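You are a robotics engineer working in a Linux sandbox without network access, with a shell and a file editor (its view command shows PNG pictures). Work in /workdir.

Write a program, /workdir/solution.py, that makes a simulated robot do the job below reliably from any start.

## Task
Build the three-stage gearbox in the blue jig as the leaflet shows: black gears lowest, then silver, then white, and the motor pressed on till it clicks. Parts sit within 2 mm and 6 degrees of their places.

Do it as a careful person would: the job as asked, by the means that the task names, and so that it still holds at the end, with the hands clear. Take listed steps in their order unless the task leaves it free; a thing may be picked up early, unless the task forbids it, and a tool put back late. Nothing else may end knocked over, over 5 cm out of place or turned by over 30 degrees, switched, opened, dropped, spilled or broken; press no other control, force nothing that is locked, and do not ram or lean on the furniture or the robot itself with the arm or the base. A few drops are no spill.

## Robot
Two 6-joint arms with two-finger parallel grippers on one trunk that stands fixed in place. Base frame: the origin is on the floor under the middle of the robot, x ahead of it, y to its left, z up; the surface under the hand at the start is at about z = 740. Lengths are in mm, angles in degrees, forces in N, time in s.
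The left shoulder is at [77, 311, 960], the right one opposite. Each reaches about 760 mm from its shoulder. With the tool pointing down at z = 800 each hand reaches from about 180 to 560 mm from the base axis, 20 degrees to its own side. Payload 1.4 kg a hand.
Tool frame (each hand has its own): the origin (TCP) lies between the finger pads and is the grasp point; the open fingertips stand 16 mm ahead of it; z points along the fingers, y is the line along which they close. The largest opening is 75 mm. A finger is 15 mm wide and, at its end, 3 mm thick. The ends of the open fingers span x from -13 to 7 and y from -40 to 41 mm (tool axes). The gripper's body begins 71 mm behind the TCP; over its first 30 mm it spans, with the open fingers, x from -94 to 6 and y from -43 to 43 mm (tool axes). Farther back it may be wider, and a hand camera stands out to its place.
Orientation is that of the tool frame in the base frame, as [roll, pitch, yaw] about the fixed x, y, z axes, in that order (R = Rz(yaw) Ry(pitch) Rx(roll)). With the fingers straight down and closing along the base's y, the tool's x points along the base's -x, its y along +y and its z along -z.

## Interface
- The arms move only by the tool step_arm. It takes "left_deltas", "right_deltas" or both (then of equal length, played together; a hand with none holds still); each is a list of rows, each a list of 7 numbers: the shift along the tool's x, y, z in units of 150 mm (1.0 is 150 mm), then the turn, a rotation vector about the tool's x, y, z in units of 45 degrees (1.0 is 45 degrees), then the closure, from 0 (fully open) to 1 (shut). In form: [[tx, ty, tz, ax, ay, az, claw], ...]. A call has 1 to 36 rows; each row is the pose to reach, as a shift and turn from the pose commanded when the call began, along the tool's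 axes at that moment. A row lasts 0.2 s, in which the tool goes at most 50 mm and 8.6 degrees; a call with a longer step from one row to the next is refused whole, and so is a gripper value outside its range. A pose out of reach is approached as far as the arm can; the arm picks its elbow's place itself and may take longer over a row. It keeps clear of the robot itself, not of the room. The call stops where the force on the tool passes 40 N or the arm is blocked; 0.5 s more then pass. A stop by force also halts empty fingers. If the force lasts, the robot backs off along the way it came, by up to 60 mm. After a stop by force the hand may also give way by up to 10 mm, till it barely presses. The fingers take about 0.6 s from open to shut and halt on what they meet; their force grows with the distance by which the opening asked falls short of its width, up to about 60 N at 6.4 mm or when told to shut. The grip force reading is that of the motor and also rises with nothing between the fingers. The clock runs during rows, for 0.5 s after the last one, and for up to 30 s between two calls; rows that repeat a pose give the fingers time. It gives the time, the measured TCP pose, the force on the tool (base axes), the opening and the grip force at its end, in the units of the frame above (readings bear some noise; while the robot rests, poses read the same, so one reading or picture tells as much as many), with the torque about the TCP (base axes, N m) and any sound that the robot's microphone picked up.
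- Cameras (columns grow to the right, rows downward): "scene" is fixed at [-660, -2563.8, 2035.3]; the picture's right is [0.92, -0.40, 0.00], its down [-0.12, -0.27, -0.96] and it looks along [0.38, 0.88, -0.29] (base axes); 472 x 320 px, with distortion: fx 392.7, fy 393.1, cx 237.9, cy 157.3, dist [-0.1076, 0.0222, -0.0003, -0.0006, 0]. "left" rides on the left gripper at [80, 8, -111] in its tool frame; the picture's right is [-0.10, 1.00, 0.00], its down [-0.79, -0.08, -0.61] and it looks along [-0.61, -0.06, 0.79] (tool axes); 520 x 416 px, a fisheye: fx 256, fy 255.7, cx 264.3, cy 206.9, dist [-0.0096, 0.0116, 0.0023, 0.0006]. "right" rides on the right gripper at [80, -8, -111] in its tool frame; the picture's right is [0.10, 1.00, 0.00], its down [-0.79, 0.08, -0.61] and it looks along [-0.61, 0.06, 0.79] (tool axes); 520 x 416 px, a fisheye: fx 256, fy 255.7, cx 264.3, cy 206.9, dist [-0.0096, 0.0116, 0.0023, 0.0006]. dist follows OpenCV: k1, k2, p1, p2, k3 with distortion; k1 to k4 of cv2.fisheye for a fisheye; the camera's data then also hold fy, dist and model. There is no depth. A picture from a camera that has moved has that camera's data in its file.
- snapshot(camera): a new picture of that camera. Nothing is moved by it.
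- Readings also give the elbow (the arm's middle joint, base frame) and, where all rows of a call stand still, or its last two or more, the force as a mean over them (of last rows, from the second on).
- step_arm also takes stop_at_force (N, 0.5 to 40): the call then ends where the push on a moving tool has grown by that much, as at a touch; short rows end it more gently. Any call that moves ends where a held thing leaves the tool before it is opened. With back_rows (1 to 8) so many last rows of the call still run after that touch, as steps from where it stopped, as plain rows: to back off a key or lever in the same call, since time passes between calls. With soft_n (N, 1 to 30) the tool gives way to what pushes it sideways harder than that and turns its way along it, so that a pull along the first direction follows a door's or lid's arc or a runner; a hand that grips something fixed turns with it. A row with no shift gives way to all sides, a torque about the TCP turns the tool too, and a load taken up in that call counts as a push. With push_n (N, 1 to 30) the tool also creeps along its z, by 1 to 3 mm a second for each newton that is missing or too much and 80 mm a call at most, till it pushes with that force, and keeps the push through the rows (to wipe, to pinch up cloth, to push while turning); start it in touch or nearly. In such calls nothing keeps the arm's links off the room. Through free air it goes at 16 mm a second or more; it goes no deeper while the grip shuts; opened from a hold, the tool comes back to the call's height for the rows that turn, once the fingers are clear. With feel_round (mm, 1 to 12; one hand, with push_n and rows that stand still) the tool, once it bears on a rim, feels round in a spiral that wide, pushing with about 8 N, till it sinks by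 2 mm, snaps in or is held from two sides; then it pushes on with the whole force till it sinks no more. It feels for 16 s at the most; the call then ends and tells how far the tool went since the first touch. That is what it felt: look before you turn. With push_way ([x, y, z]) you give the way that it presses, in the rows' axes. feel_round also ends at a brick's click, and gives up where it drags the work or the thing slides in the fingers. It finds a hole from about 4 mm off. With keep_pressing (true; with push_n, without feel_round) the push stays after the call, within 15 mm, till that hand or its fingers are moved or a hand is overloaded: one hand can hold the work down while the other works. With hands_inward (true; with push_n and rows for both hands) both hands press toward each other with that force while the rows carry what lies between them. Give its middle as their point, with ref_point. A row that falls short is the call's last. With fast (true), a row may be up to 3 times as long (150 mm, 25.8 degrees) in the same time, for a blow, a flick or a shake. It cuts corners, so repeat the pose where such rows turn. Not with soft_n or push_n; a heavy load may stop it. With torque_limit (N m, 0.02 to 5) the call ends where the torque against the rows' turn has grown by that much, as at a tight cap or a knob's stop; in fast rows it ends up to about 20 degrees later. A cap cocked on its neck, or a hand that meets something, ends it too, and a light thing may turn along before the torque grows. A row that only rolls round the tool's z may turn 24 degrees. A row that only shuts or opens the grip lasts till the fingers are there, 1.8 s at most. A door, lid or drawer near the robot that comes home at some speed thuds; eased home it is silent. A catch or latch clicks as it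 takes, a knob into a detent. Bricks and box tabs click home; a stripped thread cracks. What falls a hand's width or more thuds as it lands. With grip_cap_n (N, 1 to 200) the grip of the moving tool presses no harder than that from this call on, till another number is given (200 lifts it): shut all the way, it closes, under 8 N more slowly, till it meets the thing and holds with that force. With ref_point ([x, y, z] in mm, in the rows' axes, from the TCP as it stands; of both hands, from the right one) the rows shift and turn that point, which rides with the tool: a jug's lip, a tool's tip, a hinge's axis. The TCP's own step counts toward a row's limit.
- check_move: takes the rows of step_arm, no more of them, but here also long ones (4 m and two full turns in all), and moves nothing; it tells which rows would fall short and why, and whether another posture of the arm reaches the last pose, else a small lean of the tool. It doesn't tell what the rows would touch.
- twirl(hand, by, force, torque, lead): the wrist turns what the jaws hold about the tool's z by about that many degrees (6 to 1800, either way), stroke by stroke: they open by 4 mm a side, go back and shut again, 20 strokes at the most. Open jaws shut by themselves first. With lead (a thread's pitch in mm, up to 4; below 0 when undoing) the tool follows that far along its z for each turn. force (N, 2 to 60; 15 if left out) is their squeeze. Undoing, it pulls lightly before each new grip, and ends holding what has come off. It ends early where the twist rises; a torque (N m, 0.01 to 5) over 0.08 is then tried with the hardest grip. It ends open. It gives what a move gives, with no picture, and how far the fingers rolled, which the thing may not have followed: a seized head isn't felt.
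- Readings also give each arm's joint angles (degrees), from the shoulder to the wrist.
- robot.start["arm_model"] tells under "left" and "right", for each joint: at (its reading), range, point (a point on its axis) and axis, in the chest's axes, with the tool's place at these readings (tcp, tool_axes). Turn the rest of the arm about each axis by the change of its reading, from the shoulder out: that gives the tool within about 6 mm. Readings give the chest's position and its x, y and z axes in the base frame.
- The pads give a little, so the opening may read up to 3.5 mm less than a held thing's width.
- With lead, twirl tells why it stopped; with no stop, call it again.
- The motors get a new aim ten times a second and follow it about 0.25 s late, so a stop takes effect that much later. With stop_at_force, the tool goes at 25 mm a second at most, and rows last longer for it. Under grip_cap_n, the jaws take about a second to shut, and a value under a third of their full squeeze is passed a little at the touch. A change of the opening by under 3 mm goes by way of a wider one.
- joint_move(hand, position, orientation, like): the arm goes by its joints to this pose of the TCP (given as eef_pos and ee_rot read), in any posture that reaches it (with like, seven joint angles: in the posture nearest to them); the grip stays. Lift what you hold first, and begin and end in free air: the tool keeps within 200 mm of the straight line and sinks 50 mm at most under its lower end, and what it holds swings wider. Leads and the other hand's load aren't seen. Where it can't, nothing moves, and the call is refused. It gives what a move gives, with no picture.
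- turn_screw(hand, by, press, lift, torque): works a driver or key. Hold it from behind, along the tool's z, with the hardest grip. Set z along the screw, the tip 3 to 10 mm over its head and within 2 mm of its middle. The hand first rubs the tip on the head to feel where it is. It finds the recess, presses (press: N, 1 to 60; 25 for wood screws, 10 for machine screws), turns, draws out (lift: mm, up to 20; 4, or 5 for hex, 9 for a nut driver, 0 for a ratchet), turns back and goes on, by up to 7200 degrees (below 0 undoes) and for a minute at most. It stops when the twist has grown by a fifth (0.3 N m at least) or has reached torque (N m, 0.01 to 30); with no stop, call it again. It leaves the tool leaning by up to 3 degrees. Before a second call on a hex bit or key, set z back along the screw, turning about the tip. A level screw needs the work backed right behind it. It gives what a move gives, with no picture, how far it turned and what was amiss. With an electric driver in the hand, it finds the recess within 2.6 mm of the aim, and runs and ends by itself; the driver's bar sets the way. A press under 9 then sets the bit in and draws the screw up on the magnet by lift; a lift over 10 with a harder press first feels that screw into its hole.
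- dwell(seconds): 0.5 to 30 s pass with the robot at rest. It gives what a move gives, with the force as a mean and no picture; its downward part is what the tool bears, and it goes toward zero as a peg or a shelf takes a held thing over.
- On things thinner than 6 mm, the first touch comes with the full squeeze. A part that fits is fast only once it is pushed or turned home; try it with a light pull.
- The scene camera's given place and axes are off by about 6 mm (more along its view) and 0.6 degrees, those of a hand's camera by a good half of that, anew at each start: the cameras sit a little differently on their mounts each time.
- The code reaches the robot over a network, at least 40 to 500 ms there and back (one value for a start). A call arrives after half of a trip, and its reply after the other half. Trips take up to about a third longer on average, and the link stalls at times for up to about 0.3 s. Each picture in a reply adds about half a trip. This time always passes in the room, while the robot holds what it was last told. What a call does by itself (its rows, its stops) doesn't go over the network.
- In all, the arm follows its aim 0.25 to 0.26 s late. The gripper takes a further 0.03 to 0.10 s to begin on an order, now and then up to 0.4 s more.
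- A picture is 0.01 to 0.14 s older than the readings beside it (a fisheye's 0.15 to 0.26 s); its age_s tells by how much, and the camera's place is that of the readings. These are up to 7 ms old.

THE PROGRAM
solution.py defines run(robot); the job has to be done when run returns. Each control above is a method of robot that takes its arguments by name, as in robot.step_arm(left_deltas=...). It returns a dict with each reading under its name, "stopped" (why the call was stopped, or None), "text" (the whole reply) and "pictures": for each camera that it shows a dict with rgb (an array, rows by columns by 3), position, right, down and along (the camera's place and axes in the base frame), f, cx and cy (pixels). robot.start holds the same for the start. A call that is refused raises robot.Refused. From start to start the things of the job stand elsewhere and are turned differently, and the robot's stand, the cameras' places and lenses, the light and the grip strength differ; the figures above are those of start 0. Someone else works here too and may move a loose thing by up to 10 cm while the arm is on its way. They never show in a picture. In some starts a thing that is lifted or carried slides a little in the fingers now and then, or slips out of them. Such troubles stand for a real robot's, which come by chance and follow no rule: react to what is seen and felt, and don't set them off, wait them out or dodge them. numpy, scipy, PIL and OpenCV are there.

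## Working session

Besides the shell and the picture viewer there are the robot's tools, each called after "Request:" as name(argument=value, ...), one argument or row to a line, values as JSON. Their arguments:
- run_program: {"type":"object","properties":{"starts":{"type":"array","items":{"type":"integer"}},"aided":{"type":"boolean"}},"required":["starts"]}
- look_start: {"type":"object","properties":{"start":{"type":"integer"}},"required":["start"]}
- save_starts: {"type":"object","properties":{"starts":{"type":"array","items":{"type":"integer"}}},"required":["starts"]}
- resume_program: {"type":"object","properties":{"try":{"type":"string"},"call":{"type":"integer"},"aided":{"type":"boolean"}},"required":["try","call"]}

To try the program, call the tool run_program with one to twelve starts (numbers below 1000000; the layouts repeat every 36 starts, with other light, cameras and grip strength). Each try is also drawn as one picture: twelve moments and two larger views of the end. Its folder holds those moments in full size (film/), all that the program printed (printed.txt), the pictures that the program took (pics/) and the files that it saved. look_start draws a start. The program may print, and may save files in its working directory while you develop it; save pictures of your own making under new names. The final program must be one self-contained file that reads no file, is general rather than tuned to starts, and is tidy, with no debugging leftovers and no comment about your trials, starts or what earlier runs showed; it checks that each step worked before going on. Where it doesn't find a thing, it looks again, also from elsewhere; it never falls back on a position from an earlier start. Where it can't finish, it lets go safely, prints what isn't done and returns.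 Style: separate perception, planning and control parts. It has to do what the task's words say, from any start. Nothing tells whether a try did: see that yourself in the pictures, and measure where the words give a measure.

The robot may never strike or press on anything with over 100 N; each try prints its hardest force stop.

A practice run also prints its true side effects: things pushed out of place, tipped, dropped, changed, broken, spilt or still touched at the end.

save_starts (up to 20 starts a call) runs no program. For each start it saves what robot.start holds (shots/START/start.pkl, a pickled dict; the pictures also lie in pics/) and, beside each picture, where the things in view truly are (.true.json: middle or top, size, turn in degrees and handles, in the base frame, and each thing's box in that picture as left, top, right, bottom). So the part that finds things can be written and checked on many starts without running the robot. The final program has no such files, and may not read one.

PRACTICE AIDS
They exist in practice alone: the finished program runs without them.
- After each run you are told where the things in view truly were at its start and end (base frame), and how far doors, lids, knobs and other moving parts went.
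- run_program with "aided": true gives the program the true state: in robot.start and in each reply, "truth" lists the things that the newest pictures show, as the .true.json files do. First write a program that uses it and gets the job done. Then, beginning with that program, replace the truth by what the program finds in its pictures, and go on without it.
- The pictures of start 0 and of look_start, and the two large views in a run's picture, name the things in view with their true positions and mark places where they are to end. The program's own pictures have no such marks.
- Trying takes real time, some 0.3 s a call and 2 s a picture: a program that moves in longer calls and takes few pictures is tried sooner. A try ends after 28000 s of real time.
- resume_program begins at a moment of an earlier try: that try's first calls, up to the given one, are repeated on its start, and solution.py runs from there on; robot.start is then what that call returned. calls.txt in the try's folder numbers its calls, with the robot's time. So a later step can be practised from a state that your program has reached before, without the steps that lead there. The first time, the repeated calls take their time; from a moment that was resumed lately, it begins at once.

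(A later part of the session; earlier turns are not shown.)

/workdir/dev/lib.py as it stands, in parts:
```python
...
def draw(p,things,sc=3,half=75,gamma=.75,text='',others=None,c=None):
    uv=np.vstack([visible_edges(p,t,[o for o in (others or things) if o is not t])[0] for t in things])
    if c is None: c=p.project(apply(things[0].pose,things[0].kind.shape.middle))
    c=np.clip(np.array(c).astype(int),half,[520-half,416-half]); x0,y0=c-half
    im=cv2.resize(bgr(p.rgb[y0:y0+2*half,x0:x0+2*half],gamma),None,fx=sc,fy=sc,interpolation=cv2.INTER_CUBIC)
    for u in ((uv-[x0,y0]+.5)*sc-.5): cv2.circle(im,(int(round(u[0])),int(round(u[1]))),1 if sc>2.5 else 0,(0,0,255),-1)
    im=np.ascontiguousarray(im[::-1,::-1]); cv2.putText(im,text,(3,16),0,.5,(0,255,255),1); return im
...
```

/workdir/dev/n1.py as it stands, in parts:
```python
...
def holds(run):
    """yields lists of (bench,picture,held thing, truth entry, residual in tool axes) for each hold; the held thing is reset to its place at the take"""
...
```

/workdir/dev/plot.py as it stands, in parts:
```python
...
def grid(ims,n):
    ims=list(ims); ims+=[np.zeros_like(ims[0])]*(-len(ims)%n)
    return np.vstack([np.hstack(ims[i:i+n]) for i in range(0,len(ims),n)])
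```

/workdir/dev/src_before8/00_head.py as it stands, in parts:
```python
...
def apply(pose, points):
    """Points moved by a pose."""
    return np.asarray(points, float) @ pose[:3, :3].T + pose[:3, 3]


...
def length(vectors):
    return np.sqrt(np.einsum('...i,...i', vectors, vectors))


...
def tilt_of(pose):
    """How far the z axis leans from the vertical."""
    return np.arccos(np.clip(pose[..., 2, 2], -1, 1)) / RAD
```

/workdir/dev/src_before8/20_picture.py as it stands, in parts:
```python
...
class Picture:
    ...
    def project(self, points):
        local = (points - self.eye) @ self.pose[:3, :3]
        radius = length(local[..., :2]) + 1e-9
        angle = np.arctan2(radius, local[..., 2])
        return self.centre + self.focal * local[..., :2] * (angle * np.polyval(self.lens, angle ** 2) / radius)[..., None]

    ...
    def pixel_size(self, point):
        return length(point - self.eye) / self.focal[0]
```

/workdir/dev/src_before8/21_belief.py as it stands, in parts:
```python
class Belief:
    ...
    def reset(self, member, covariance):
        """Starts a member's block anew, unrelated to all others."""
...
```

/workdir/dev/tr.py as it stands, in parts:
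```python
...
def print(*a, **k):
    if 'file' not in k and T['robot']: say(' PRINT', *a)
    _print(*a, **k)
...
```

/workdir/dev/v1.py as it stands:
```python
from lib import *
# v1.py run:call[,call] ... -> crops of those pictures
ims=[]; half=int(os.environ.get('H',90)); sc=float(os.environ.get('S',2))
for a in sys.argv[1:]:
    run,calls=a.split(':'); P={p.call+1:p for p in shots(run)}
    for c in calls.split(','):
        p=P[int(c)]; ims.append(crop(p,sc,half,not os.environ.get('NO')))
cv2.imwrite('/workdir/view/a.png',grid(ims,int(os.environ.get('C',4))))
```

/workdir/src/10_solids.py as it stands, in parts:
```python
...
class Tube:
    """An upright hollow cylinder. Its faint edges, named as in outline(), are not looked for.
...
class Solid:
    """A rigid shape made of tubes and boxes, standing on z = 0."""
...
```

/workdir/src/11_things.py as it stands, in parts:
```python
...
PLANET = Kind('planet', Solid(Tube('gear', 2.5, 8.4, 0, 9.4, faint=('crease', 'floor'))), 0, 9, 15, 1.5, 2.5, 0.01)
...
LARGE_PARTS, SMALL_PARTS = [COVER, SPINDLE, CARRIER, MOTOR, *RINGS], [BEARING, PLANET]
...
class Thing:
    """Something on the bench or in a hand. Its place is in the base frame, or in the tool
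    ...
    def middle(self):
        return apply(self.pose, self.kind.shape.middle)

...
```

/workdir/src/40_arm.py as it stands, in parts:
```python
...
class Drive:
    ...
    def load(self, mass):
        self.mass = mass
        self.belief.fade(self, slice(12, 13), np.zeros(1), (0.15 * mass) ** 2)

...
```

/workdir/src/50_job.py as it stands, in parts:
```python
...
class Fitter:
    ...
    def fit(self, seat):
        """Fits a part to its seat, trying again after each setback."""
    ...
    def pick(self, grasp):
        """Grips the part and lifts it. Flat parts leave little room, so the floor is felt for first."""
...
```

```bash
cd /workdir/dev; cat > n2.py <<'E'
from n1 import *
import collections
out=[]
for run in sys.argv[1:]:
    for h in holds(run):
        for k,(b,p,t,u,r,n) in enumerate(h[:3]):
            if u is None: continue
            p.truth=None; n=dict(n); 
            out.append((run,k,b,p,t,u,r))
class P(pickle.Pickler):
    def persistent_id(s,o):
        if isinstance(o,Kind): return o.name
P(open('held.pkl','wb')).dump([o for o in out if o[4].kind in SMALL_PARTS and o[1]<2])
print(len(out))
E
python3 n2.py $(cd ../runs; ls -d 026* 027*); ls -la held.pkl; cat ../src/20_picture.py
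```

```text
599
-rw-r--r-- 1 agent agent 880409926 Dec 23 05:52 held.pkl


# ================================================================ perception

class Picture:
    """A picture of a hand camera, with the state of its arm."""

    def __init__(self, data, sensor, opening):
        self.rgb = data['rgb']
        self.focal = np.array([data['f'], data['fy']])
        self.centre = np.array([data['cx'], data['cy']])
        self.lens = np.r_[np.array(data['dist'])[3::-1], 1]
        self.sensor, self.q, self.play, self.opening = sensor, sensor.q, sensor.play, opening
        red, green, blue = cv2.split(np.float32(self.rgb))
        self.contrast = np.dstack([green - (red + blue) / 2, 0.6 * (blue - red), 0.117 * (red + green + blue)])
        self.place()

    @staticmethod
    def stated_pose(data):
        pose = shift(*data['position'])
        u, _, v = np.linalg.svd(np.array([data['right'], data['down'], data['along']]).T)
        pose[:3, :3] = u @ v
        return pose

    def place(self):
        """Takes the camera's pose from the arm's present calibration."""
        self.tool = self.sensor.tool(self.q, self.play)
        self.pose = self.tool @ self.sensor.true_mount()
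        self.eye = self.pose[:3, 3]

    def project(self, points):
        local = (points - self.eye) @ self.pose[:3, :3]
        radius = length(local[..., :2]) + 1e-9
        angle = np.arctan2(radius, local[..., 2])
        return self.centre + self.focal * local[..., :2] * (angle * np.polyval(self.lens, angle ** 2) / radius)[..., None]

    def rays(self, pixels):
        flat = (pixels - self.centre) / self.focal
        angle = radius = length(flat) + 1e-9
        for _ in range(4):
            angle = radius / np.polyval(self.lens, angle ** 2)
        return np.concatenate([flat * (np.sin(angle) / radius)[..., None], np.cos(angle)[..., None]], -1) @ self.pose[:3, :3].T

    def at_height(self, pixels, z):
        """The points at a height that the pixels show."""
        rays = self.rays(pixels)
        return self.eye + rays * ((z - self.eye[2]) / np.minimum(rays[..., 2], -1e-3))[..., None]

    def shows(self, points, margin=1.5):
        """Whether points lie in the picture and are not hidden by the hand."""
        pixels = self.project(points)
        inside = ((pixels > 3) & (pixels < np.array(self.rgb.shape[1::-1]) - 4)).all(1) & (length(pixels - self.centre) < 270)
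        to_tool = inverse(self.tool)
        eye = apply(to_tool, self.eye)
        return inside & (Gripper.hides(eye, apply(to_tool, points) - eye, self.opening, margin) > 1)

    def cast(self, thing, rays, shrink=0.0):
        """How far along each ray a thing is met, and on which of its pieces."""
        return thing.kind.shape.cast(apply(inverse(thing.pose), self.eye), rays @ thing.pose[:3, :3], shrink)

    def pixel_size(self, point):
        return length(point - self.eye) / self.focal[0]
```

```bash
cd /workdir/dev; cat > n2.py <<'E'
from n1 import *
class P(pickle.Pickler):
    def persistent_id(s,o):
        if isinstance(o,Kind): return o.name
class U(pickle.Unpickler):
    def persistent_load(s,i): return KINDS[i]
def cases(pick=lambda kind,k:True):
    f=open('/workdir/dev/held.pkl','rb')
    while f.peek(1):
        run,k,b,p,t,u,r=U(f).load()
        if not pick(t.kind,k): continue
        p.rgb=cv2.imdecode(p.rgb,1); red,green,blue=cv2.split(np.float32(p.rgb)); p.contrast=np.dstack([green-(red+blue)/2,0.6*(blue-red),0.117*(red+green+blue)])
        yield run,k,b,p,t,u,r
if __name__=='__main__':
  f=open('held.pkl','wb')
  for run in sys.argv[1:]:
    for h in holds(run):
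        for k,(b,p,t,u,r,n) in enumerate(h):
            if u is None or k>2 and not (run=='027_start52' and p.call+1 in(476,479,480)): continue
            p.truth=p.contrast=None; p.rgb=cv2.imencode('.png',p.rgb)[1]; P(f).dump((run,k,b,p,t,u,r))
E
python3 n2.py $(cd ../runs; ls -d 026* 027*); ls -la held.pkl
cat > n3.py <<'E'
from n2 import *
variants={'now':('crease','floor'),'full':('floor',)}
def setv(f): PLANET.shape=Solid(Tube('gear',2.5,8.4,0,9.4,faint=f))
res=[]; ims=[]
for run,k,b,p,t,u,r in cases(lambda kind,k:kind is PLANET):
    b.belief.reset(t,np.diag([1.5,.2,.5,.5,1,1])**2)
    row=[]
    for v,f in variants.items():
        setv(f); held,slid=b.fit(p,t),b.fit(p,t,b.SLID)
        row+=[held.support,slid.support,tilt_of(slid.pose)-u['tilt'],length((slid.pose-held.pose)[:3,3]),abs(tilt_of(t.pose)-u['tilt'])]
    res.append((run,p.call+1,u['name'][:2],row))
    if k==1 and len(ims)<24 and len(res)%5<2: ims.append(draw(p,[Thing(PLANET,held.pose)],5,24,text='%.2f'%held.support))
pickle.dump(res,open('n3.pkl','wb')); cv2.imwrite('/workdir/view/a.png',grid(ims,6))
for c in('bl','si','wh'):
    a=np.array([r[3] for r in res if r[2]==c]); ok=a[:,4]<3.5
    for i,v in enumerate(variants):
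        x=a[:,5*i:5*i+5]; q=[0,10,50,90,100]
        print(c,v,len(a),'held',np.percentile(x[ok,0],q),'gain',np.percentile(x[ok,1]-x[ok,0],q),'tilt err',np.percentile(abs(x[ok,2]),[50,90]).round(),'slid:',[('%.2f>%.2f %.0f'%tuple(y[:3])) for y in x[~ok]])
E
python3 n3.py
```

```text
-rw-r--r-- 1 agent agent 344256717 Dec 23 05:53 held.pkl
bl now 117 held [0.17 0.33 0.47 0.78 1.  ] gain [-0.18  0.01  0.22  0.41  0.57] tilt err [4. 8.] slid: ['0.62>0.76 1', '0.64>0.69 -2']
bl full 117 held [0.18 0.3  0.41 0.71 0.92] gain [-0.08  0.02  0.16  0.3   0.48] tilt err [3. 7.] slid: ['0.69>0.66 0', '0.68>0.66 -4']
si now 63 held [0.28 0.49 0.73 0.9  1.  ] gain [-0.09 -0.    0.09  0.31  0.47] tilt err [2. 3.] slid: []
si full 63 held [0.36 0.45 0.65 0.83 0.96] gain [-0.12  0.    0.1   0.23  0.38] tilt err [3. 6.] slid: []
wh now 62 held [0.51 0.58 0.79 0.9  0.97] gain [-0.1  -0.03  0.07  0.21  0.33] tilt err [1. 4.] slid: ['0.82>0.84 -4', '0.75>0.84 -1', '0.74>0.84 -2', '0.60>0.73 -7', '0.62>0.80 -5', '0.86>0.90 -1']
wh full 62 held [0.39 0.49 0.64 0.75 0.8 ] gain [-0.03 -0.    0.06  0.2   0.33] tilt err [3. 5.] slid: ['0.66>0.72 -1', '0.70>0.70 -1', '0.70>0.75 -2', '0.62>0.64 -5', '0.54>0.65 -2', '0.61>0.72 0']
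```

View /workdir/view/a.png

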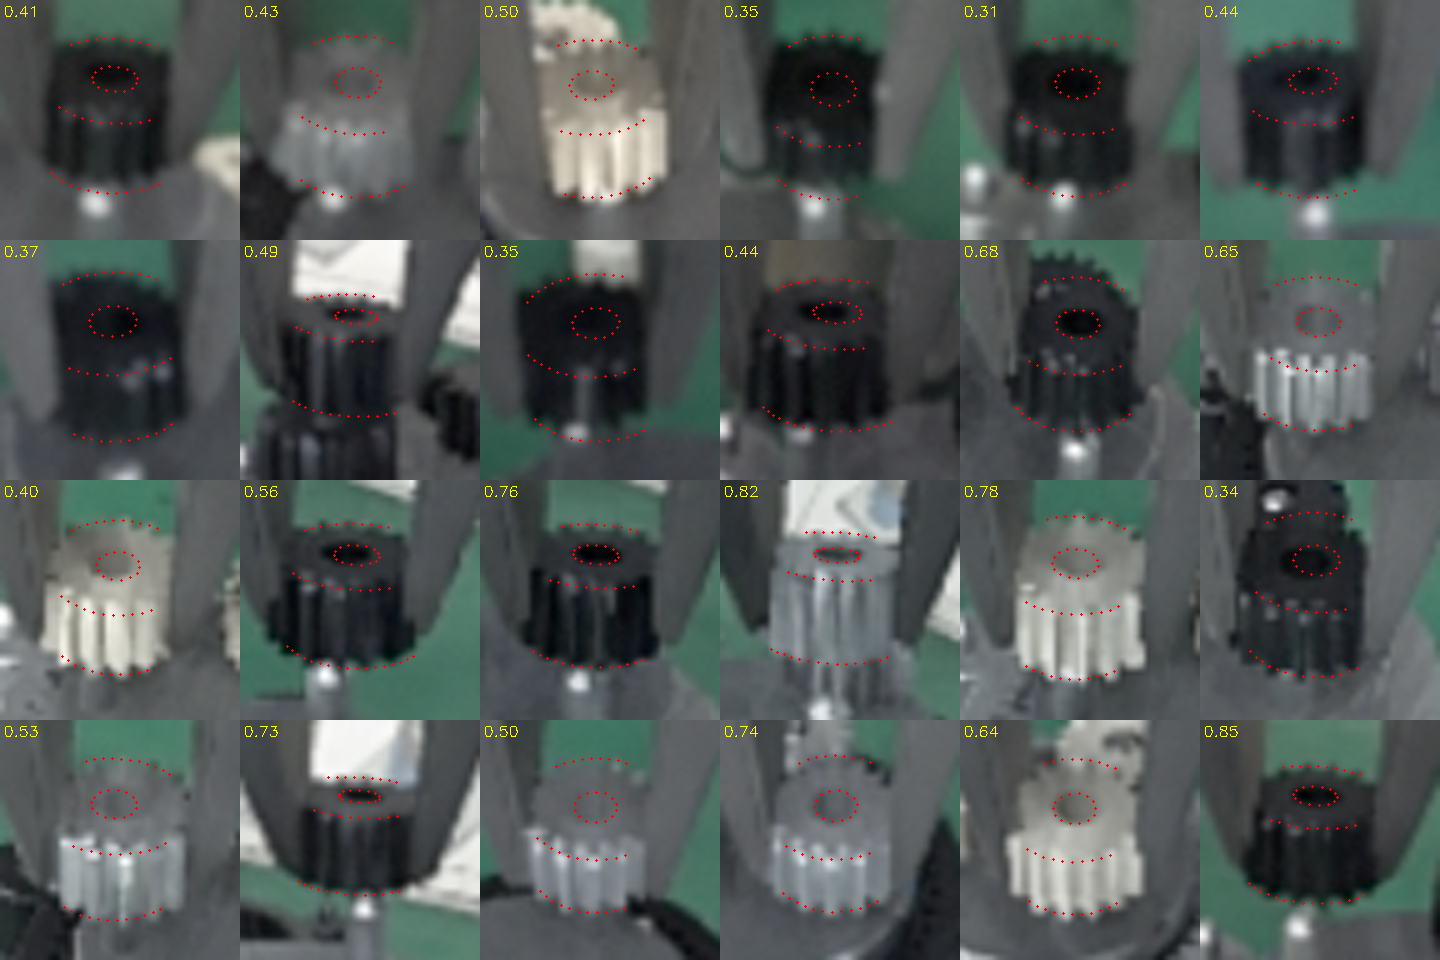

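```bash
cd /workdir/dev; cat > n4.py <<'E'
from n2 import *
C=[c for c in cases(lambda kind,k:kind is PLANET and k<2) if abs(tilt_of(c[4].pose)-c[5]['tilt'])<3.5][::2]
for c in C: c[2].belief.reset(c[4],np.diag([1.5,.2,.5,.5,1,1])**2); c[3].rgb=c[3].rgb[...,:1]
print(len(C))
for f in (('crease','floor'),('floor',)):
  for r,h,hole in [(8.4,9.4,2.5),(8,9.4,2.5),(7.7,9.4,2.5),(7.4,9.4,2.5),(7.7,9.9,2.5),(7.7,8.9,2.5),(7.7,9.4,2.2),(7.7,9.4,2.0)]:
    PLANET.shape=Solid(Tube('gear',hole,r,0,h,faint=f)); s={}
    for run,k,b,p,t,u,_ in C: s.setdefault(u['name'][:2],[]).append(b.fit(p,t).support)
    print(f,r,h,hole,{k:np.percentile(v,[10,50]).round(2) for k,v in sorted(s.items())},flush=True)
E
python3 n4.py
```

```text
108
('crease', 'floor') 8.4 9.4 2.5 {'bl': array([0.31, 0.46]), 'si': array([0.53, 0.71]), 'wh': array([0.57, 0.81])}
('crease', 'floor') 8 9.4 2.5 {'bl': array([0.35, 0.58]), 'si': array([0.41, 0.71]), 'wh': array([0.56, 0.71])}
('crease', 'floor') 7.7 9.4 2.5 {'bl': array([0.37, 0.58]), 'si': array([0.5 , 0.63]), 'wh': array([0.53, 0.66])}
('crease', 'floor') 7.4 9.4 2.5 {'bl': array([0.36, 0.56]), 'si': array([0.47, 0.57]), 'wh': array([0.44, 0.54])}
('crease', 'floor') 7.7 9.9 2.5 {'bl': array([0.34, 0.56]), 'si': array([0.41, 0.71]), 'wh': array([0.57, 0.72])}
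('crease', 'floor') 7.7 8.9 2.5 {'bl': array([0.37, 0.56]), 'si': array([0.46, 0.57]), 'wh': array([0.38, 0.56])}
('crease', 'floor') 7.7 9.4 2.2 {'bl': array([0.35, 0.6 ]), 'si': array([0.51, 0.66]), 'wh': array([0.52, 0.65])}
('crease', 'floor') 7.7 9.4 2.0 {'bl': array([0.35, 0.6 ]), 'si': array([0.5 , 0.64]), 'wh': array([0.49, 0.63])}
('floor',) 8.4 9.4 2.5 {'bl': array([0.3 , 0.41]), 'si': array([0.47, 0.65]), 'wh': array([0.5 , 0.67])}
('floor',) 8 9.4 2.5 {'bl': array([0.35, 0.51]), 'si': array([0.49, 0.64]), 'wh': array([0.48, 0.62])}
('floor',) 7.7 9.4 2.5 {'bl': array([0.32, 0.5 ]), 'si': array([0.46, 0.63]), 'wh': array([0.46, 0.58])}
('floor',) 7.4 9.4 2.5 {'bl': array([0.32, 0.49]), 'si': array([0.46, 0.58]), 'wh': array([0.43, 0.53])}
('floor',) 7.7 9.9 2.5 {'bl': array([0.3 , 0.48]), 'si': array([0.43, 0.66]), 'wh': array([0.5 , 0.63])}
('floor',) 7.7 8.9 2.5 {'bl': array([0.36, 0.48]), 'si': array([0.43, 0.56]), 'wh': array([0.43, 0.53])}
('floor',) 7.7 9.4 2.2 {'bl': array([0.34, 0.51]), 'si': array([0.44, 0.57]), 'wh': array([0.46, 0.54])}
('floor',) 7.7 9.4 2.0 {'bl': array([0.34, 0.51]), 'si': array([0.45, 0.57]), 'wh': array([0.45, 0.53])}
```

```bash
cd /workdir/dev; cat > n5.py <<'E'
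from n2 import *
PLANET.shape=Solid(Tube('gear',2.5,8.1,0,9.4,faint=('crease','floor')))
H={}; last=None
for run,k,b,p,t,u,r in cases(lambda kind,k:kind in SMALL_PARTS):
    b.belief.reset(t,np.diag([2,.2,.5,.5,1,1])**2); f=b.fit(p,t)
    d=(p.project(apply(f.pose,t.kind.shape.middle))-p.project(t.middle()))*p.pixel_size(t.middle())
    if k==0: last=H.setdefault((run,p.call+1,u['name'][:2]),[])
    last.append((d[1],f.support,u['tilt']-tilt_of(t.pose),d[0]))
for c in('ba','bl','si','wh'):
    v=[h for k,h in H.items() if k[2]==c]
    print(c,len(v),'first',np.percentile([h[0][0] for h in v],[0,10,50,90,100]),'x',np.percentile([h[0][3] for h in v],[0,10,50,90,100]),'second-first',np.percentile([h[1][0]-h[0][0] for h in v if len(h)>1],[0,10,50,90,100]))
for k,h in H.items():
    if abs(h[0][0])>1.5 or np.ptp([x[0] for x in h])>.9 or abs(h[0][2])>3: print(k,['%.1f s%.2f t%.0f'%x[:3] for x in h])
E
python3 n5.py; cd ../runs; python3 - <<'E'
import re,glob
for f in sorted(glob.glob('027*/trace.txt')):
    out=[]; prev=''
    for l in open(f):
        if 'grip 23.0' in l and ('dip' in prev or 'settle' in prev or 'HEARD' in prev): out.append(last)
        m=re.search(r'(dip|press).*\[(.*?)\]',l)
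        if m and len(m[2].split())==6: last='%.1f'%-float(m[2].split()[2])
        prev=l
    print(f[:11],*out)
E
```

```text
ba 15 first [-0.17 -0.07  0.71  1.2   2.16] x [-0.3   0.43  1.11  1.55  1.66] second-first [-0.06 -0.03  0.01  0.14  0.7 ]
bl 55 first [-1.75 -1.01 -0.19  0.61  1.5 ] x [-0.31 -0.19  0.11  0.38  0.53] second-first [-0.97 -0.31  0.    0.65  7.03]
si 31 first [-0.98 -0.49 -0.03  0.65  1.96] x [-0.74 -0.32  0.27  0.55  0.63] second-first [-0.7  -0.19 -0.03  0.09  0.13]
wh 28 first [-0.89 -0.41  0.38  1.15  2.6 ] x [-0.6  -0.41  0.09  0.53  0.72] second-first [-0.15 -0.12 -0.02  0.09  0.23]
('026_start11', 146, 'ba') ['2.2 s0.81 t1', '2.2 s0.82 t0']
('026_start16', 275, 'bl') ['0.3 s0.57 t0', '5.6 s0.46 t-0', '0.5 s0.41 t0']
('026_start17', 632, 'bl') ['-0.6 s0.18 t0', '0.4 s0.31 t-0']
('026_start18', 310, 'bl') ['1.5 s0.53 t0', '0.9 s0.47 t-0']
('026_start18', 346, 'bl') ['0.0 s0.66 t5', '-0.2 s0.63 t4']
('026_start2', 682, 'wh') ['-0.0 s0.64 t4', '-0.0 s0.54 t4', '-0.1 s0.63 t4']
('026_start5', 336, 'bl') ['1.2 s0.34 t1', '0.2 s0.26 t-0']
('026_start5', 646, 'si') ['2.0 s0.75 t1']
('027_start41', 294, 'bl') ['0.0 s0.47 t-0', '7.1 s0.65 t-0', '-2.7 s0.39 t0']
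('027_start47', 611, 'wh') ['2.6 s0.72 t10', '2.5 s0.62 t9']
('027_start52', 401, 'si') ['0.6 s0.54 t-0', '-0.1 s0.61 t0', '-3.2 s0.54 t-1', '-0.0 s0.72 t-0', '-0.0 s0.70 t-1']
('027_start52', 509, 'wh') ['1.8 s0.72 t5', '1.8 s0.88 t3', '1.7 s0.80 t1']
('027_start54', 304, 'bl') ['-1.7 s0.94 t0']
('027_start58', 229, 'bl') ['-0.6 s0.46 t1', '5.3 s0.41 t0']
027_start37 3.4 3.8 1.3 0.7 3.6 4.1 0.8 1.8 1.3
027_start38 3.6 2.8 1.4 0.6 2.5 2.2 1.8 3.5 0.1
027_start41 0.4 0.5
027_start47 4.2 3.4 2.5 3.6 3.1 2.4 1.7 5.1 2.7
027_start52 0.0 0.4 0.0 0.5 3.9 1.0 3.1 3.4
027_start53 1.1 0.0 -0.1 0.1 -0.3 1.8 -0.0 3.4 0.0
027_start54 0.2 0.8 1.9 -0.0 0.9 0.1 0.5 1.3 3.1
027_start58 2.9 0.7
```

```bash
cd /workdir/runs; awk '/STEP 7 /,/STEP 8 /' 027_start54/trace.txt | grep -v "settle\|see .* jig" | cut -c1-180; awk '/STEP 12 /,/STEP 13 /' 027_start54/trace.txt | grep -v "settle\|see .* jig" | cut -c1-180
```

```text
 341 == STEP 7 black ring clock 664 cpu 33 []
 341   plan black ring -1.17 [417.3 -20.2 740. ] yaw 120.0 tilt 0.0 right pitch 15 cost 1.6  
 344      see inspect black ring 0.75/0  [416.5 -23.4 740.8] yaw 112.0 tilt 0.5 TRUE bl [416.0, -20.0] z740 yaw -67 tilt 0
 344   plan black ring -1.21 [416.5 -23.4 740.8] yaw 112.0 tilt 0.5 right pitch 15 cost 0.5  
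 347      see pick black ring 0.70/1  [416.7 -23.  740.8] yaw 112.1 tilt 0.6 TRUE bl [416.0, -20.0] z740 yaw -67 tilt 0
 348     dip 11.6 -> 11.0  lack 0.12
 349     grip 51.5 -> 57.0 48N [415.55 -24.2  762.72]
 349     take black ring tips 5.3
 353      see insert cover 0.82/2 
 353      see insert spindle 0.60/7  [ 524.5 -102.3  753.3] yaw -1.6 tilt 0.2 TRUE ou [525.0, -101.0] z753 yaw 151 tilt 0
 353      see insert black ring 0.71/1  [ 527.1 -107.4  827.1] yaw 89.8 tilt 0.7 TRUE bl [528.0, -105.0] z826 yaw -90 tilt 1
 353    hover 17.5 [0. 0.] q [ 23.  51.  46.  66.  -4. -15.]
 357      see hover cover 0.82/4 
 357      see hover spindle 0.78/3  [ 524.5 -102.4  753.2] yaw -1.6 tilt 0.2 TRUE ou [525.0, -101.0] z753 yaw 151 tilt 0
 357      see hover black ring 0.70/1  [ 524.7 -102.4  815.6] yaw 89.6 tilt 0.2 TRUE bl [525.0, -100.0] z813 yaw -90 tilt 1
 358     dip 6.9 -> 7.9 [  1.8    1.18 -11.45   0.68  -0.84   0.17] lack 0.12
 358    hover 5.5 [0. 0.] q [ 24.  53.  46.  65.  -4. -14.]
 363     dip 10.6 -> 9.3 [ 1.14  0.03 -1.77  0.72 -1.15 -0.24] lack 0.12
 364     grip 66.0 -> 65.7 0N [ 522.63 -103.32  819.94]
 367      see has_gone_home cover 0.77/2 
 367      see has_gone_home spindle 0.47/1  [ 524.5 -102.4  753.2] yaw -1.6 tilt 0.2 TRUE ou [525.0, -101.0] z753 yaw 151 tilt 0
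 367    SEAT black ring 0.75/0.5 [-0.59 -0.35  0.47 -0.   -0.36 -0.08] [ 524.5 -102.5  796.2] yaw 89.7 tilt 0.2 TRUE bl [524.0, -101.0] z796 yaw -90 tilt 0
 367 == STEP 8 carrier for the silver stage clock 714 cpu 37 []
 490 == STEP 12 silver ring clock 944 cpu 46 []
 490   plan silver ring 0.20 [ 628.6 -552.3  740. ] yaw 165.0 tilt 0.0 right pitch 36 cost 8.5  
 494      see inspect silver ring 0.91/0  [ 631.4 -553.   737.5] yaw 172.3 tilt 0.3 TRUE si [631.0, -554.0] z740 yaw 172 tilt 0
 494   plan silver ring 0.23 [ 631.4 -553.   737.5] yaw 172.3 tilt 0.3 right pitch 36 cost 7.2  
 497      see pick silver ring 0.81/22  [ 631.2 -554.7  737.5] yaw 171.9 tilt 0.3 TRUE si [631.0, -554.0] z740 yaw 172 tilt 0
 501     dip 7.7 -> 9.6  lack 0.11
 502     grip 51.5 -> 57.2 54N [ 626.76 -548.95  756.25]
 502     take silver ring tips 2.8
 506      see insert black ring 0.63/6 
 506      see insert carrier 0.89/6  [ 525.6 -102.4  804.7] yaw -1.4 tilt 0.2 TRUE pl [526.0, -100.0] z805 yaw 28 tilt 0
 506      see insert silver ring 0.86/1  [ 523.6 -102.8  840.9] yaw 89.3 tilt 0.4 TRUE si [523.0, -102.0] z841 yaw -90 tilt 1
 506    hover 14.5 [0. 0.] q [ 20.  33.  80.  33. -18. -25.]
 510      see hover black ring 0.52/1 
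 510      see hover carrier 0.93/3  [ 525.7 -102.5  804.7] yaw -1.4 tilt 0.2 TRUE pl [526.0, -100.0] z805 yaw 28 tilt 0
 510      see hover silver ring 0.86/0  [ 526.7 -102.1  835.1] yaw 89.6 tilt 0.3 TRUE si [526.0, -101.0] z835 yaw -90 tilt 0
 514     dip 11.6 -> 9.4 [  0.31   0.55 -11.54   0.14  -0.83   0.12] lack 0.11
 514    hover 5.5 [0. 0.] q [ 20.  35.  80.  31. -18. -25.]
 519     dip 10.7 -> 9.9 [ 1.12  0.51 -1.19  0.28 -1.63  0.03] lack 0.11
 520     grip 66.0 -> 66.1 0N [ 519.89 -107.93  834.59]
 523      see has_gone_home black ring 0.61/2 
 523      see has_gone_home carrier 0.52/4  [ 525.6 -102.6  804.6] yaw -1.6 tilt 0.2 TRUE pl [525.0, -100.0] z805 yaw 27 tilt 0
 523    SEAT silver ring 0.91/1.7 [-2.13 -1.68  0.07 -0.69 -0.05 -0.3 ] [ 524.8 -102.1  814.3] yaw 89.5 tilt 0.2 TRUE si [523.0, -101.0] z814 yaw -90 tilt 0
 526      see has_gone_home black ring 0.62/6 
 526      see has_gone_home carrier 0.55/6  [ 525.5 -102.7  804.7] yaw -1.7 tilt 0.1 TRUE pl [525.0, -100.0] z805 yaw 27 tilt 0
 526    SEAT silver ring 0.83/2.2 [-2.5  -1.16  0.7  -0.36  0.81  0.07] [ 524.8 -102.1  814.2] yaw 89.5 tilt 0.2 TRUE si [523.0, -101.0] z814 yaw -90 tilt 0
 529      see has_gone_home black ring 0.39/10 BAD
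 529      see has_gone_home carrier 0.69/2  [ 525.4 -102.8  804.7] yaw -1.8 tilt 0.1 TRUE pl [525.0, -100.0] z805 yaw 27 tilt 0
 529    SEAT silver ring 0.80/1.7 [-1.71 -1.01  0.4  -0.73  0.39 -0.3 ] [ 524.8 -102.2  814.2] yaw 89.5 tilt 0.2 TRUE si [523.0, -101.0] z814 yaw -90 tilt 0
 529 == STEP 13 carrier for the white stage clock 1019 cpu 51 []
```

```bash
cd /workdir/dev; grep -h "SEAT" ../runs/027*/trace.txt | grep -v planet | awk '{k=$3; v=$4; if ($4=="ring") v=$5; a[k]=a[k]" "v} END {for (k in a) print k, a[k]}'
```

```text
spindle  0.56/0.7 0.73/0.3 0.77/1.1 0.69/1.1 0.62/0.3 0.71/0.9 0.62/0.4 0.68/0.4
white  0.89/0.6 0.90/0.7 0.88/0.9 0.81/0.6 0.82/0.6
carrier  0.86/1.8 0.69/0.2 0.74/0.8 0.61/1.6 0.82/0.7 0.69/0.6 0.75/0.6 0.66/1.1 0.79/2.3 0.68/1.0 0.42/4.2 0.49/3.0 0.53/1.9 0.63/2.4
bearing  0.81/0.7 0.73/0.5 0.76/0.5 0.84/0.4 0.82/0.7 0.83/0.4 0.81/0.4 0.82/0.5
silver  0.81/0.7 0.80/0.6 0.87/0.2 0.89/0.7 0.91/0.4 0.91/1.7 0.83/2.2 0.80/1.7
black  0.79/0.6 0.80/0.3 0.84/0.4 0.77/0.5 0.77/0.3 0.75/0.5
cover  0.76/0.2 0.86/0.6 0.87/0.6 0.90/0.7 0.95/0.3 0.87/0.7 0.79/1.0 0.80/0.8
```

```bash
cd /workdir/dev; cat > tt.py <<'E'
import pickle,sys
st,log,notes=pickle.load(open(f'/workdir/runs/{sys.argv[1]}/rec.pkl','rb')); last={}
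for i,l in enumerate(log):
    if l[0]=='snapshot':
        for t in l[2].get('truth') or []:
            if any(k in t['name'] for k in sys.argv[2].split(',')):
                v=(tuple(t['centre']),t['yaw'],t['tilt']); o=last.get(t['name'])
                if not o or max(abs(a-b) for a,b in zip(v[0],o[0]))>1.5 or abs(v[1]-o[1])>2: print(i+1,t['name'],v); last[t['name']]=v
E
python3 tt.py 027_start54 "ring gear" | tail -32;  awk '/STEP 13 /,/STEP 18 /' ../runs/027_start54/trace.txt | grep "STEP\|SEAT\|dip\|press" | cut -c1-150
```

```text
4 black ring gear ((416.0, -20.0, 752.0), -67.0, 0)
4 silver ring gear ((631.0, -554.0, 750.0), 172.0, 0)
4 white ring gear ((403.0, -351.0, 750.0), 0.0, 0)
353 black ring gear ((528.0, -105.0, 838.0), -90.0, 1)
357 black ring gear ((525.0, -100.0, 826.0), -90.0, 1)
367 black ring gear ((524.0, -101.0, 808.0), -90.0, 0)
401 black ring gear ((519.0, -103.0, 837.0), -90.0, 2)
404 black ring gear ((509.0, -101.0, 854.0), -67.0, 25)
407 black ring gear ((523.0, -109.0, 852.0), -164.0, 25)
410 black ring gear ((525.0, -100.0, 808.0), 172.0, 0)
506 silver ring gear ((523.0, -102.0, 851.0), -90.0, 1)
510 silver ring gear ((526.0, -101.0, 845.0), -90.0, 0)
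523 silver ring gear ((523.0, -101.0, 824.0), -90.0, 0)
557 silver ring gear ((523.0, -96.0, 824.0), -111.0, 0)
684 white ring gear ((526.0, -100.0, 869.0), 90.0, 0)
687 white ring gear ((525.0, -100.0, 855.0), 90.0, 1)
702 white ring gear ((523.0, -101.0, 840.0), 90.0, 0)
 529 == STEP 13 carrier for the white stage clock 1019 cpu 51 []
 539     dip 6.9 -> 6.0  lack 0.15
 549     dip 9.8 -> 6.4 [ 0.33  1.04 -7.31 -0.53 -0.45  0.54] lack 0.15
 551     press 5 [ 3.04  1.23 -0.63 -0.1  -1.29  0.46] False
 557    SEAT carrier 0.63/2.4 [-0.32  0.73 -1.61 -3.18 -0.87 -1.63] [ 524.8 -101.9  819.6] yaw -0.2 tilt 0.0 TRUE pl [522.0, -98.0] z820 yaw -100 tilt
 557 == STEP 14 white planet 1 clock 1069 cpu 54 []
 564     dip 15.2 -> 13.7 [ 413.39 -589.91  755.45] lack 0.15
 565     dip 7.0 -> 0.5 [ 413.31 -589.74  754.95] lack 0.15
 578     dip 9.6 -> 4.1 [-0.48 -0.49 -9.94  0.18  0.07 -0.21] lack 0.15
 580     press 5 [-0.75 -0.54 -9.58  0.2   0.04 -0.24] False
 585     dip 6.9 -> 1.9 [-0.39 -0.21 -9.42  0.4  -1.09 -2.22] lack 0.15
 587     press 5 [-0.14 -0.5  -9.29  0.37 -1.14 -2.22] False
 597     dip 10.4 -> 6.4 [ 1.29  0.88 -8.42  0.78 -2.32 -2.05] lack 0.15
 599     press 5 [ 2.53  2.79 -0.46  1.29 -3.08 -1.91] False
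 606    SEAT planet 0.77/0.2 [-3.09 -1.11  3.34 -0.22  3.44 -0.01] [ 540.7 -101.4  834.4] yaw -7.8 tilt 0.5 TRUE wh [541.0, -99.0] z834 yaw 96 tilt 0
 606 == STEP 15 white planet 2 clock 1155 cpu 56 []
 617     dip 14.9 -> 11.8 [ 435.01 -199.75  757.1 ] lack 0.15
 618     dip 7.0 -> 0.3 [ 435.11 -200.35  756.82] lack 0.15
 628     dip 7.2 -> 10.3 [ 1.71  1.63 -1.32  1.03 -1.25 -1.91] lack 0.15
 633    SEAT planet 0.84/0.3 [-1.32 -0.86  1.46 -0.14  1.27  0.03] [518.1 -86.6 833.5] yaw 112.0 tilt 0.4 TRUE wh [517.0, -85.0] z834 yaw -110 tilt 0
 633 == STEP 16 white planet 3 clock 1204 cpu 59 []
 640     dip 16.2 -> 13.2 [ 471.32 -353.55  756.9 ] lack 0.15
 641     dip 7.0 -> 0.3 [ 471.2  -353.54  756.57] lack 0.15
 651     dip 9.6 -> 3.7 [ -0.35   0.27 -10.35  -0.52   0.47   0.58] lack 0.15
 653     press 5 [ -0.49   0.25 -10.07  -0.51   0.45   0.58] False
 664     dip 10.0 -> 8.7 [ 0.69 -0.04 -5.79 -0.11 -0.34  2.27] lack 0.15
 665     dip 4.8 -> 2.7 [ 1.25  0.44 -3.06  0.03 -0.63  2.32] lack 0.15
 671    SEAT planet 0.88/0.4 [-1.43 -1.59  2.7  -0.98  1.67 -0.  ] [ 516.2 -115.2  834.3] yaw -123.3 tilt 0.5 TRUE wh [517.0, -114.0] z834 yaw 105 til
 671 == STEP 17 white ring clock 1271 cpu 61 []
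 679     dip 9.7 -> 10.5  lack 0.08
 691     dip 7.4 -> 6.6 [  1.16   0.   -10.33   0.49  -0.41  -0.09] lack 0.08
 698     dip 9.5 -> 8.1 [ 1.36  1.08 -1.9   0.89 -0.91 -0.04] lack 0.08
 702    SEAT white ring 0.82/0.6 [-0.59 -0.75  2.   -0.7   0.35 -0.01] [ 523.2 -103.   829. ] yaw 89.4 tilt 0.1 TRUE wh [523.0, -101.0] z829 yaw 90 ti
 702 == STEP 18 motor clock 1328 cpu 64 []
```

```bash
cd /workdir/dev; awk '$1>=380 && $1<=411' ../runs/027_start54/trace.txt | grep -v "see .* jig" | cut -c1-170;  awk '$1>=544 && $1<=557' ../runs/027_start54/trace.txt | grep -v "see .* jig" | cut -c1-170; H=80 S=2.25 python3 v1.py 027_start54:392,401,404,407,410,523,548,557
```

```text
 380      settle 0.83 in 0 [ 1.01  1.63  3.15  0.28 -0.41  0.06] [ 1.01  1.63  3.15  0.28 -0.41  0.06]
 381     dip 4.9 -> 1.6  lack 0.15
 382      settle 0.54 in 0 [ 0.8   0.23  2.28  0.11 -0.25 -0.01] [ 0.8   0.23  2.28  0.11 -0.25 -0.01]
 383     dip 5.7 -> 7.0  lack 0.14
 384     grip 36.5 -> 41.9 44N [459.91 129.27 764.9 ]
 384     take carrier tips 5.2
 388      see insert black ring 0.79/3 
 388      see insert spindle 0.58/3  [ 524.4 -102.4  753.2] yaw -1.7 tilt 0.2 TRUE ou [525.0, -101.0] z753 yaw 151 tilt 0
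 388      see insert carrier 0.67/2  [ 526.8 -106.2  833.3] yaw -1.5 tilt 0.7 TRUE pl [525.0, -106.0] z834 yaw 29 tilt 1
 388    hover 9 [0. 0.] q [ 21.  38.  70.  43. -14. -25.]
 390      settle 0.41 in 1 [-0.65  0.79 -1.31  0.23  0.12  0.09] [-0.3  -0.41 -1.96 -0.14  0.03 -0.07]
 392      see hover black ring 0.78/2 
 392      see hover spindle 0.35/1 BAD [ 524.4 -102.4  753.2] yaw -1.7 tilt 0.2 TRUE ou [525.0, -101.0] z753 yaw 151 tilt 0
 392      see hover carrier 0.65/1  [ 525.5 -101.1  819.3] yaw -0.3 tilt 0.5 TRUE pl [524.0, -101.0] z820 yaw 31 tilt 1
 393      settle 0.42 in 1 [ 0.29 -0.34 -1.76 -0.2  -0.09 -0.06] [-0.3  -0.21 -1.85  0.04  0.22 -0.8 ]
 394     dip 10.8 -> 8.3 [ 1.15 -0.21 -6.45  0.21 -0.26 -0.88] lack 0.14
 396      settle 0.66 in 2 [ 1.15 -0.21 -1.45  0.21 -0.26 -0.88] [-0.02  0.51 -2.1   0.22 -0.04 -0.86]
 397     dip 4.1 -> 4.1 [ 1.3   0.67 -2.98  0.29 -0.52 -0.88] lack 0.14
 398     grip 51.0 -> 43.2 0N [ 520.09 -107.09  828.62]
 401      see has_gone_home black ring 0.49/9 
 401      see has_gone_home spindle 0.00/inf BAD [ 524.4 -102.4  753.2] yaw -1.7 tilt 0.2 TRUE ou [524.0, -101.0] z753 yaw 151 tilt 0
 401    SEAT carrier 0.42/4.2 [-0.89  2.6   3.54  0.71  2.04  3.67] [ 524.6 -101.9  804.6] yaw -0.4 tilt 0.0 TRUE pl [522.0, -102.0] z805 yaw 32 tilt 0
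 404      see has_gone_home black ring 0.40/3 BAD
 404      see has_gone_home spindle 0.12/1 BAD [ 524.4 -102.4  753.2] yaw -1.7 tilt 0.2 TRUE ou [524.0, -101.0] z753 yaw 151 tilt 0
 404    SEAT carrier 0.49/3.0 [-3.29 -1.43 -0.93 -3.33  1.51 -1.05] [ 524.6 -101.9  804.6] yaw -0.4 tilt 0.0 TRUE pl [522.0, -102.0] z805 yaw 32 tilt 0
 407      see has_gone_home black ring 0.40/12 BAD
 407      see has_gone_home spindle 0.00/inf BAD [ 524.4 -102.4  753.2] yaw -1.7 tilt 0.2 TRUE ou [524.0, -101.0] z753 yaw 151 tilt 0
 407    SEAT carrier 0.53/1.9 [-2.92 -0.76  1.1   0.74  2.18 -3.31] [ 524.6 -101.9  804.6] yaw -0.4 tilt 0.0 TRUE pl [522.0, -102.0] z805 yaw 32 tilt 0
 407 == STEP 9 silver planet 1 clock 795 cpu 41 []
 407   plan planet 0.27 [ 372.8 -241.5  740. ] yaw 0.0 tilt 0.0 right pitch 22 cost 3.0  
 410      see inspect planet 0.83/1  [ 374.6 -241.4  740. ] yaw -0.0 tilt 0.0 TRUE si [373.0, -241.0] z740 yaw 5 tilt 0
 410   plan planet 0.23 [ 374.6 -241.4  740. ] yaw -0.0 tilt 0.0 right pitch 22 cost 2.0  
 411      settle 2.05 in 0 [ 2.66  0.14  1.04  0.22 -0.65 -0.04] [ 2.66  0.14  1.04  0.22 -0.65 -0.04]
 544      see insert silver ring 0.80/33 
 544      see insert carrier 0.66/4  [ 525.4 -102.8  804.7] yaw -1.8 tilt 0.1 TRUE pl [525.0, -100.0] z805 yaw 27 tilt 0
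 544      see insert carrier 0.79/5  [ 524.7 -100.8  847.1] yaw 0.2 tilt 0.9 TRUE pl [527.0, -99.0] z846 yaw -94 tilt 1
 544    hover 9 [0. 0.] q [27. 38. 67. 48. 17. 34.]
 545      settle 0.74 in 0 [ 0.25 -0.65 -1.02 -0.37 -0.22  0.12] [ 0.25 -0.65 -1.02 -0.37 -0.22  0.12]
 547      see hover silver ring 0.80/6 
 547      see hover carrier 0.77/1  [ 525.4 -102.8  804.7] yaw -1.9 tilt 0.1 TRUE pl [525.0, -100.0] z805 yaw 27 tilt 0
 547      see hover carrier 0.81/1  [ 525.5 -101.5  833.2] yaw -0.3 tilt 0.7 TRUE pl [527.0, -100.0] z833 yaw -94 tilt 1
 548      settle 0.40 in 1 [ 0.2   0.19 -0.65 -0.43 -0.2   0.07] [-0.11  0.19 -0.82 -0.64 -0.14  0.49]
 549     dip 9.8 -> 6.4 [ 0.33  1.04 -7.31 -0.53 -0.45  0.54] lack 0.15
 551     press 5 [ 3.04  1.23 -0.63 -0.1  -1.29  0.46] False
 553      settle 0.68 in 2 [ 3.04  1.23  4.37 -0.1  -1.29  0.46] [ 0.19  0.4   2.97 -0.37 -0.65  0.52]
 554     grip 51.0 -> 50.5 0N [ 519.69 -100.92  846.38]
 557      see has_gone_home silver ring 0.42/7 BAD
 557      see has_gone_home carrier 0.00/inf BAD [ 525.4 -102.8  804.7] yaw -1.9 tilt 0.1 TRUE pl [523.0, -99.0] z805 yaw 22 tilt 0
 557    SEAT carrier 0.63/2.4 [-0.32  0.73 -1.61 -3.18 -0.87 -1.63] [ 524.8 -101.9  819.6] yaw -0.2 tilt 0.0 TRUE pl [522.0, -98.0] z820 yaw -100 tilt 0
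 557 == STEP 14 white planet 1 clock 1069 cpu 54 []
 557   plan planet 0.93 [ 415.7 -589.8  740. ] yaw 0.0 tilt 0.0 right pitch 22 cost 3.0  Traceback (most recent call last):
  File "/workdir/dev/v1.py", line 7, in <module>
    p=P[int(c)]; ims.append(crop(p,sc,half,not os.environ.get('NO')))
      ~^^^^^^^^
KeyError: 548
```

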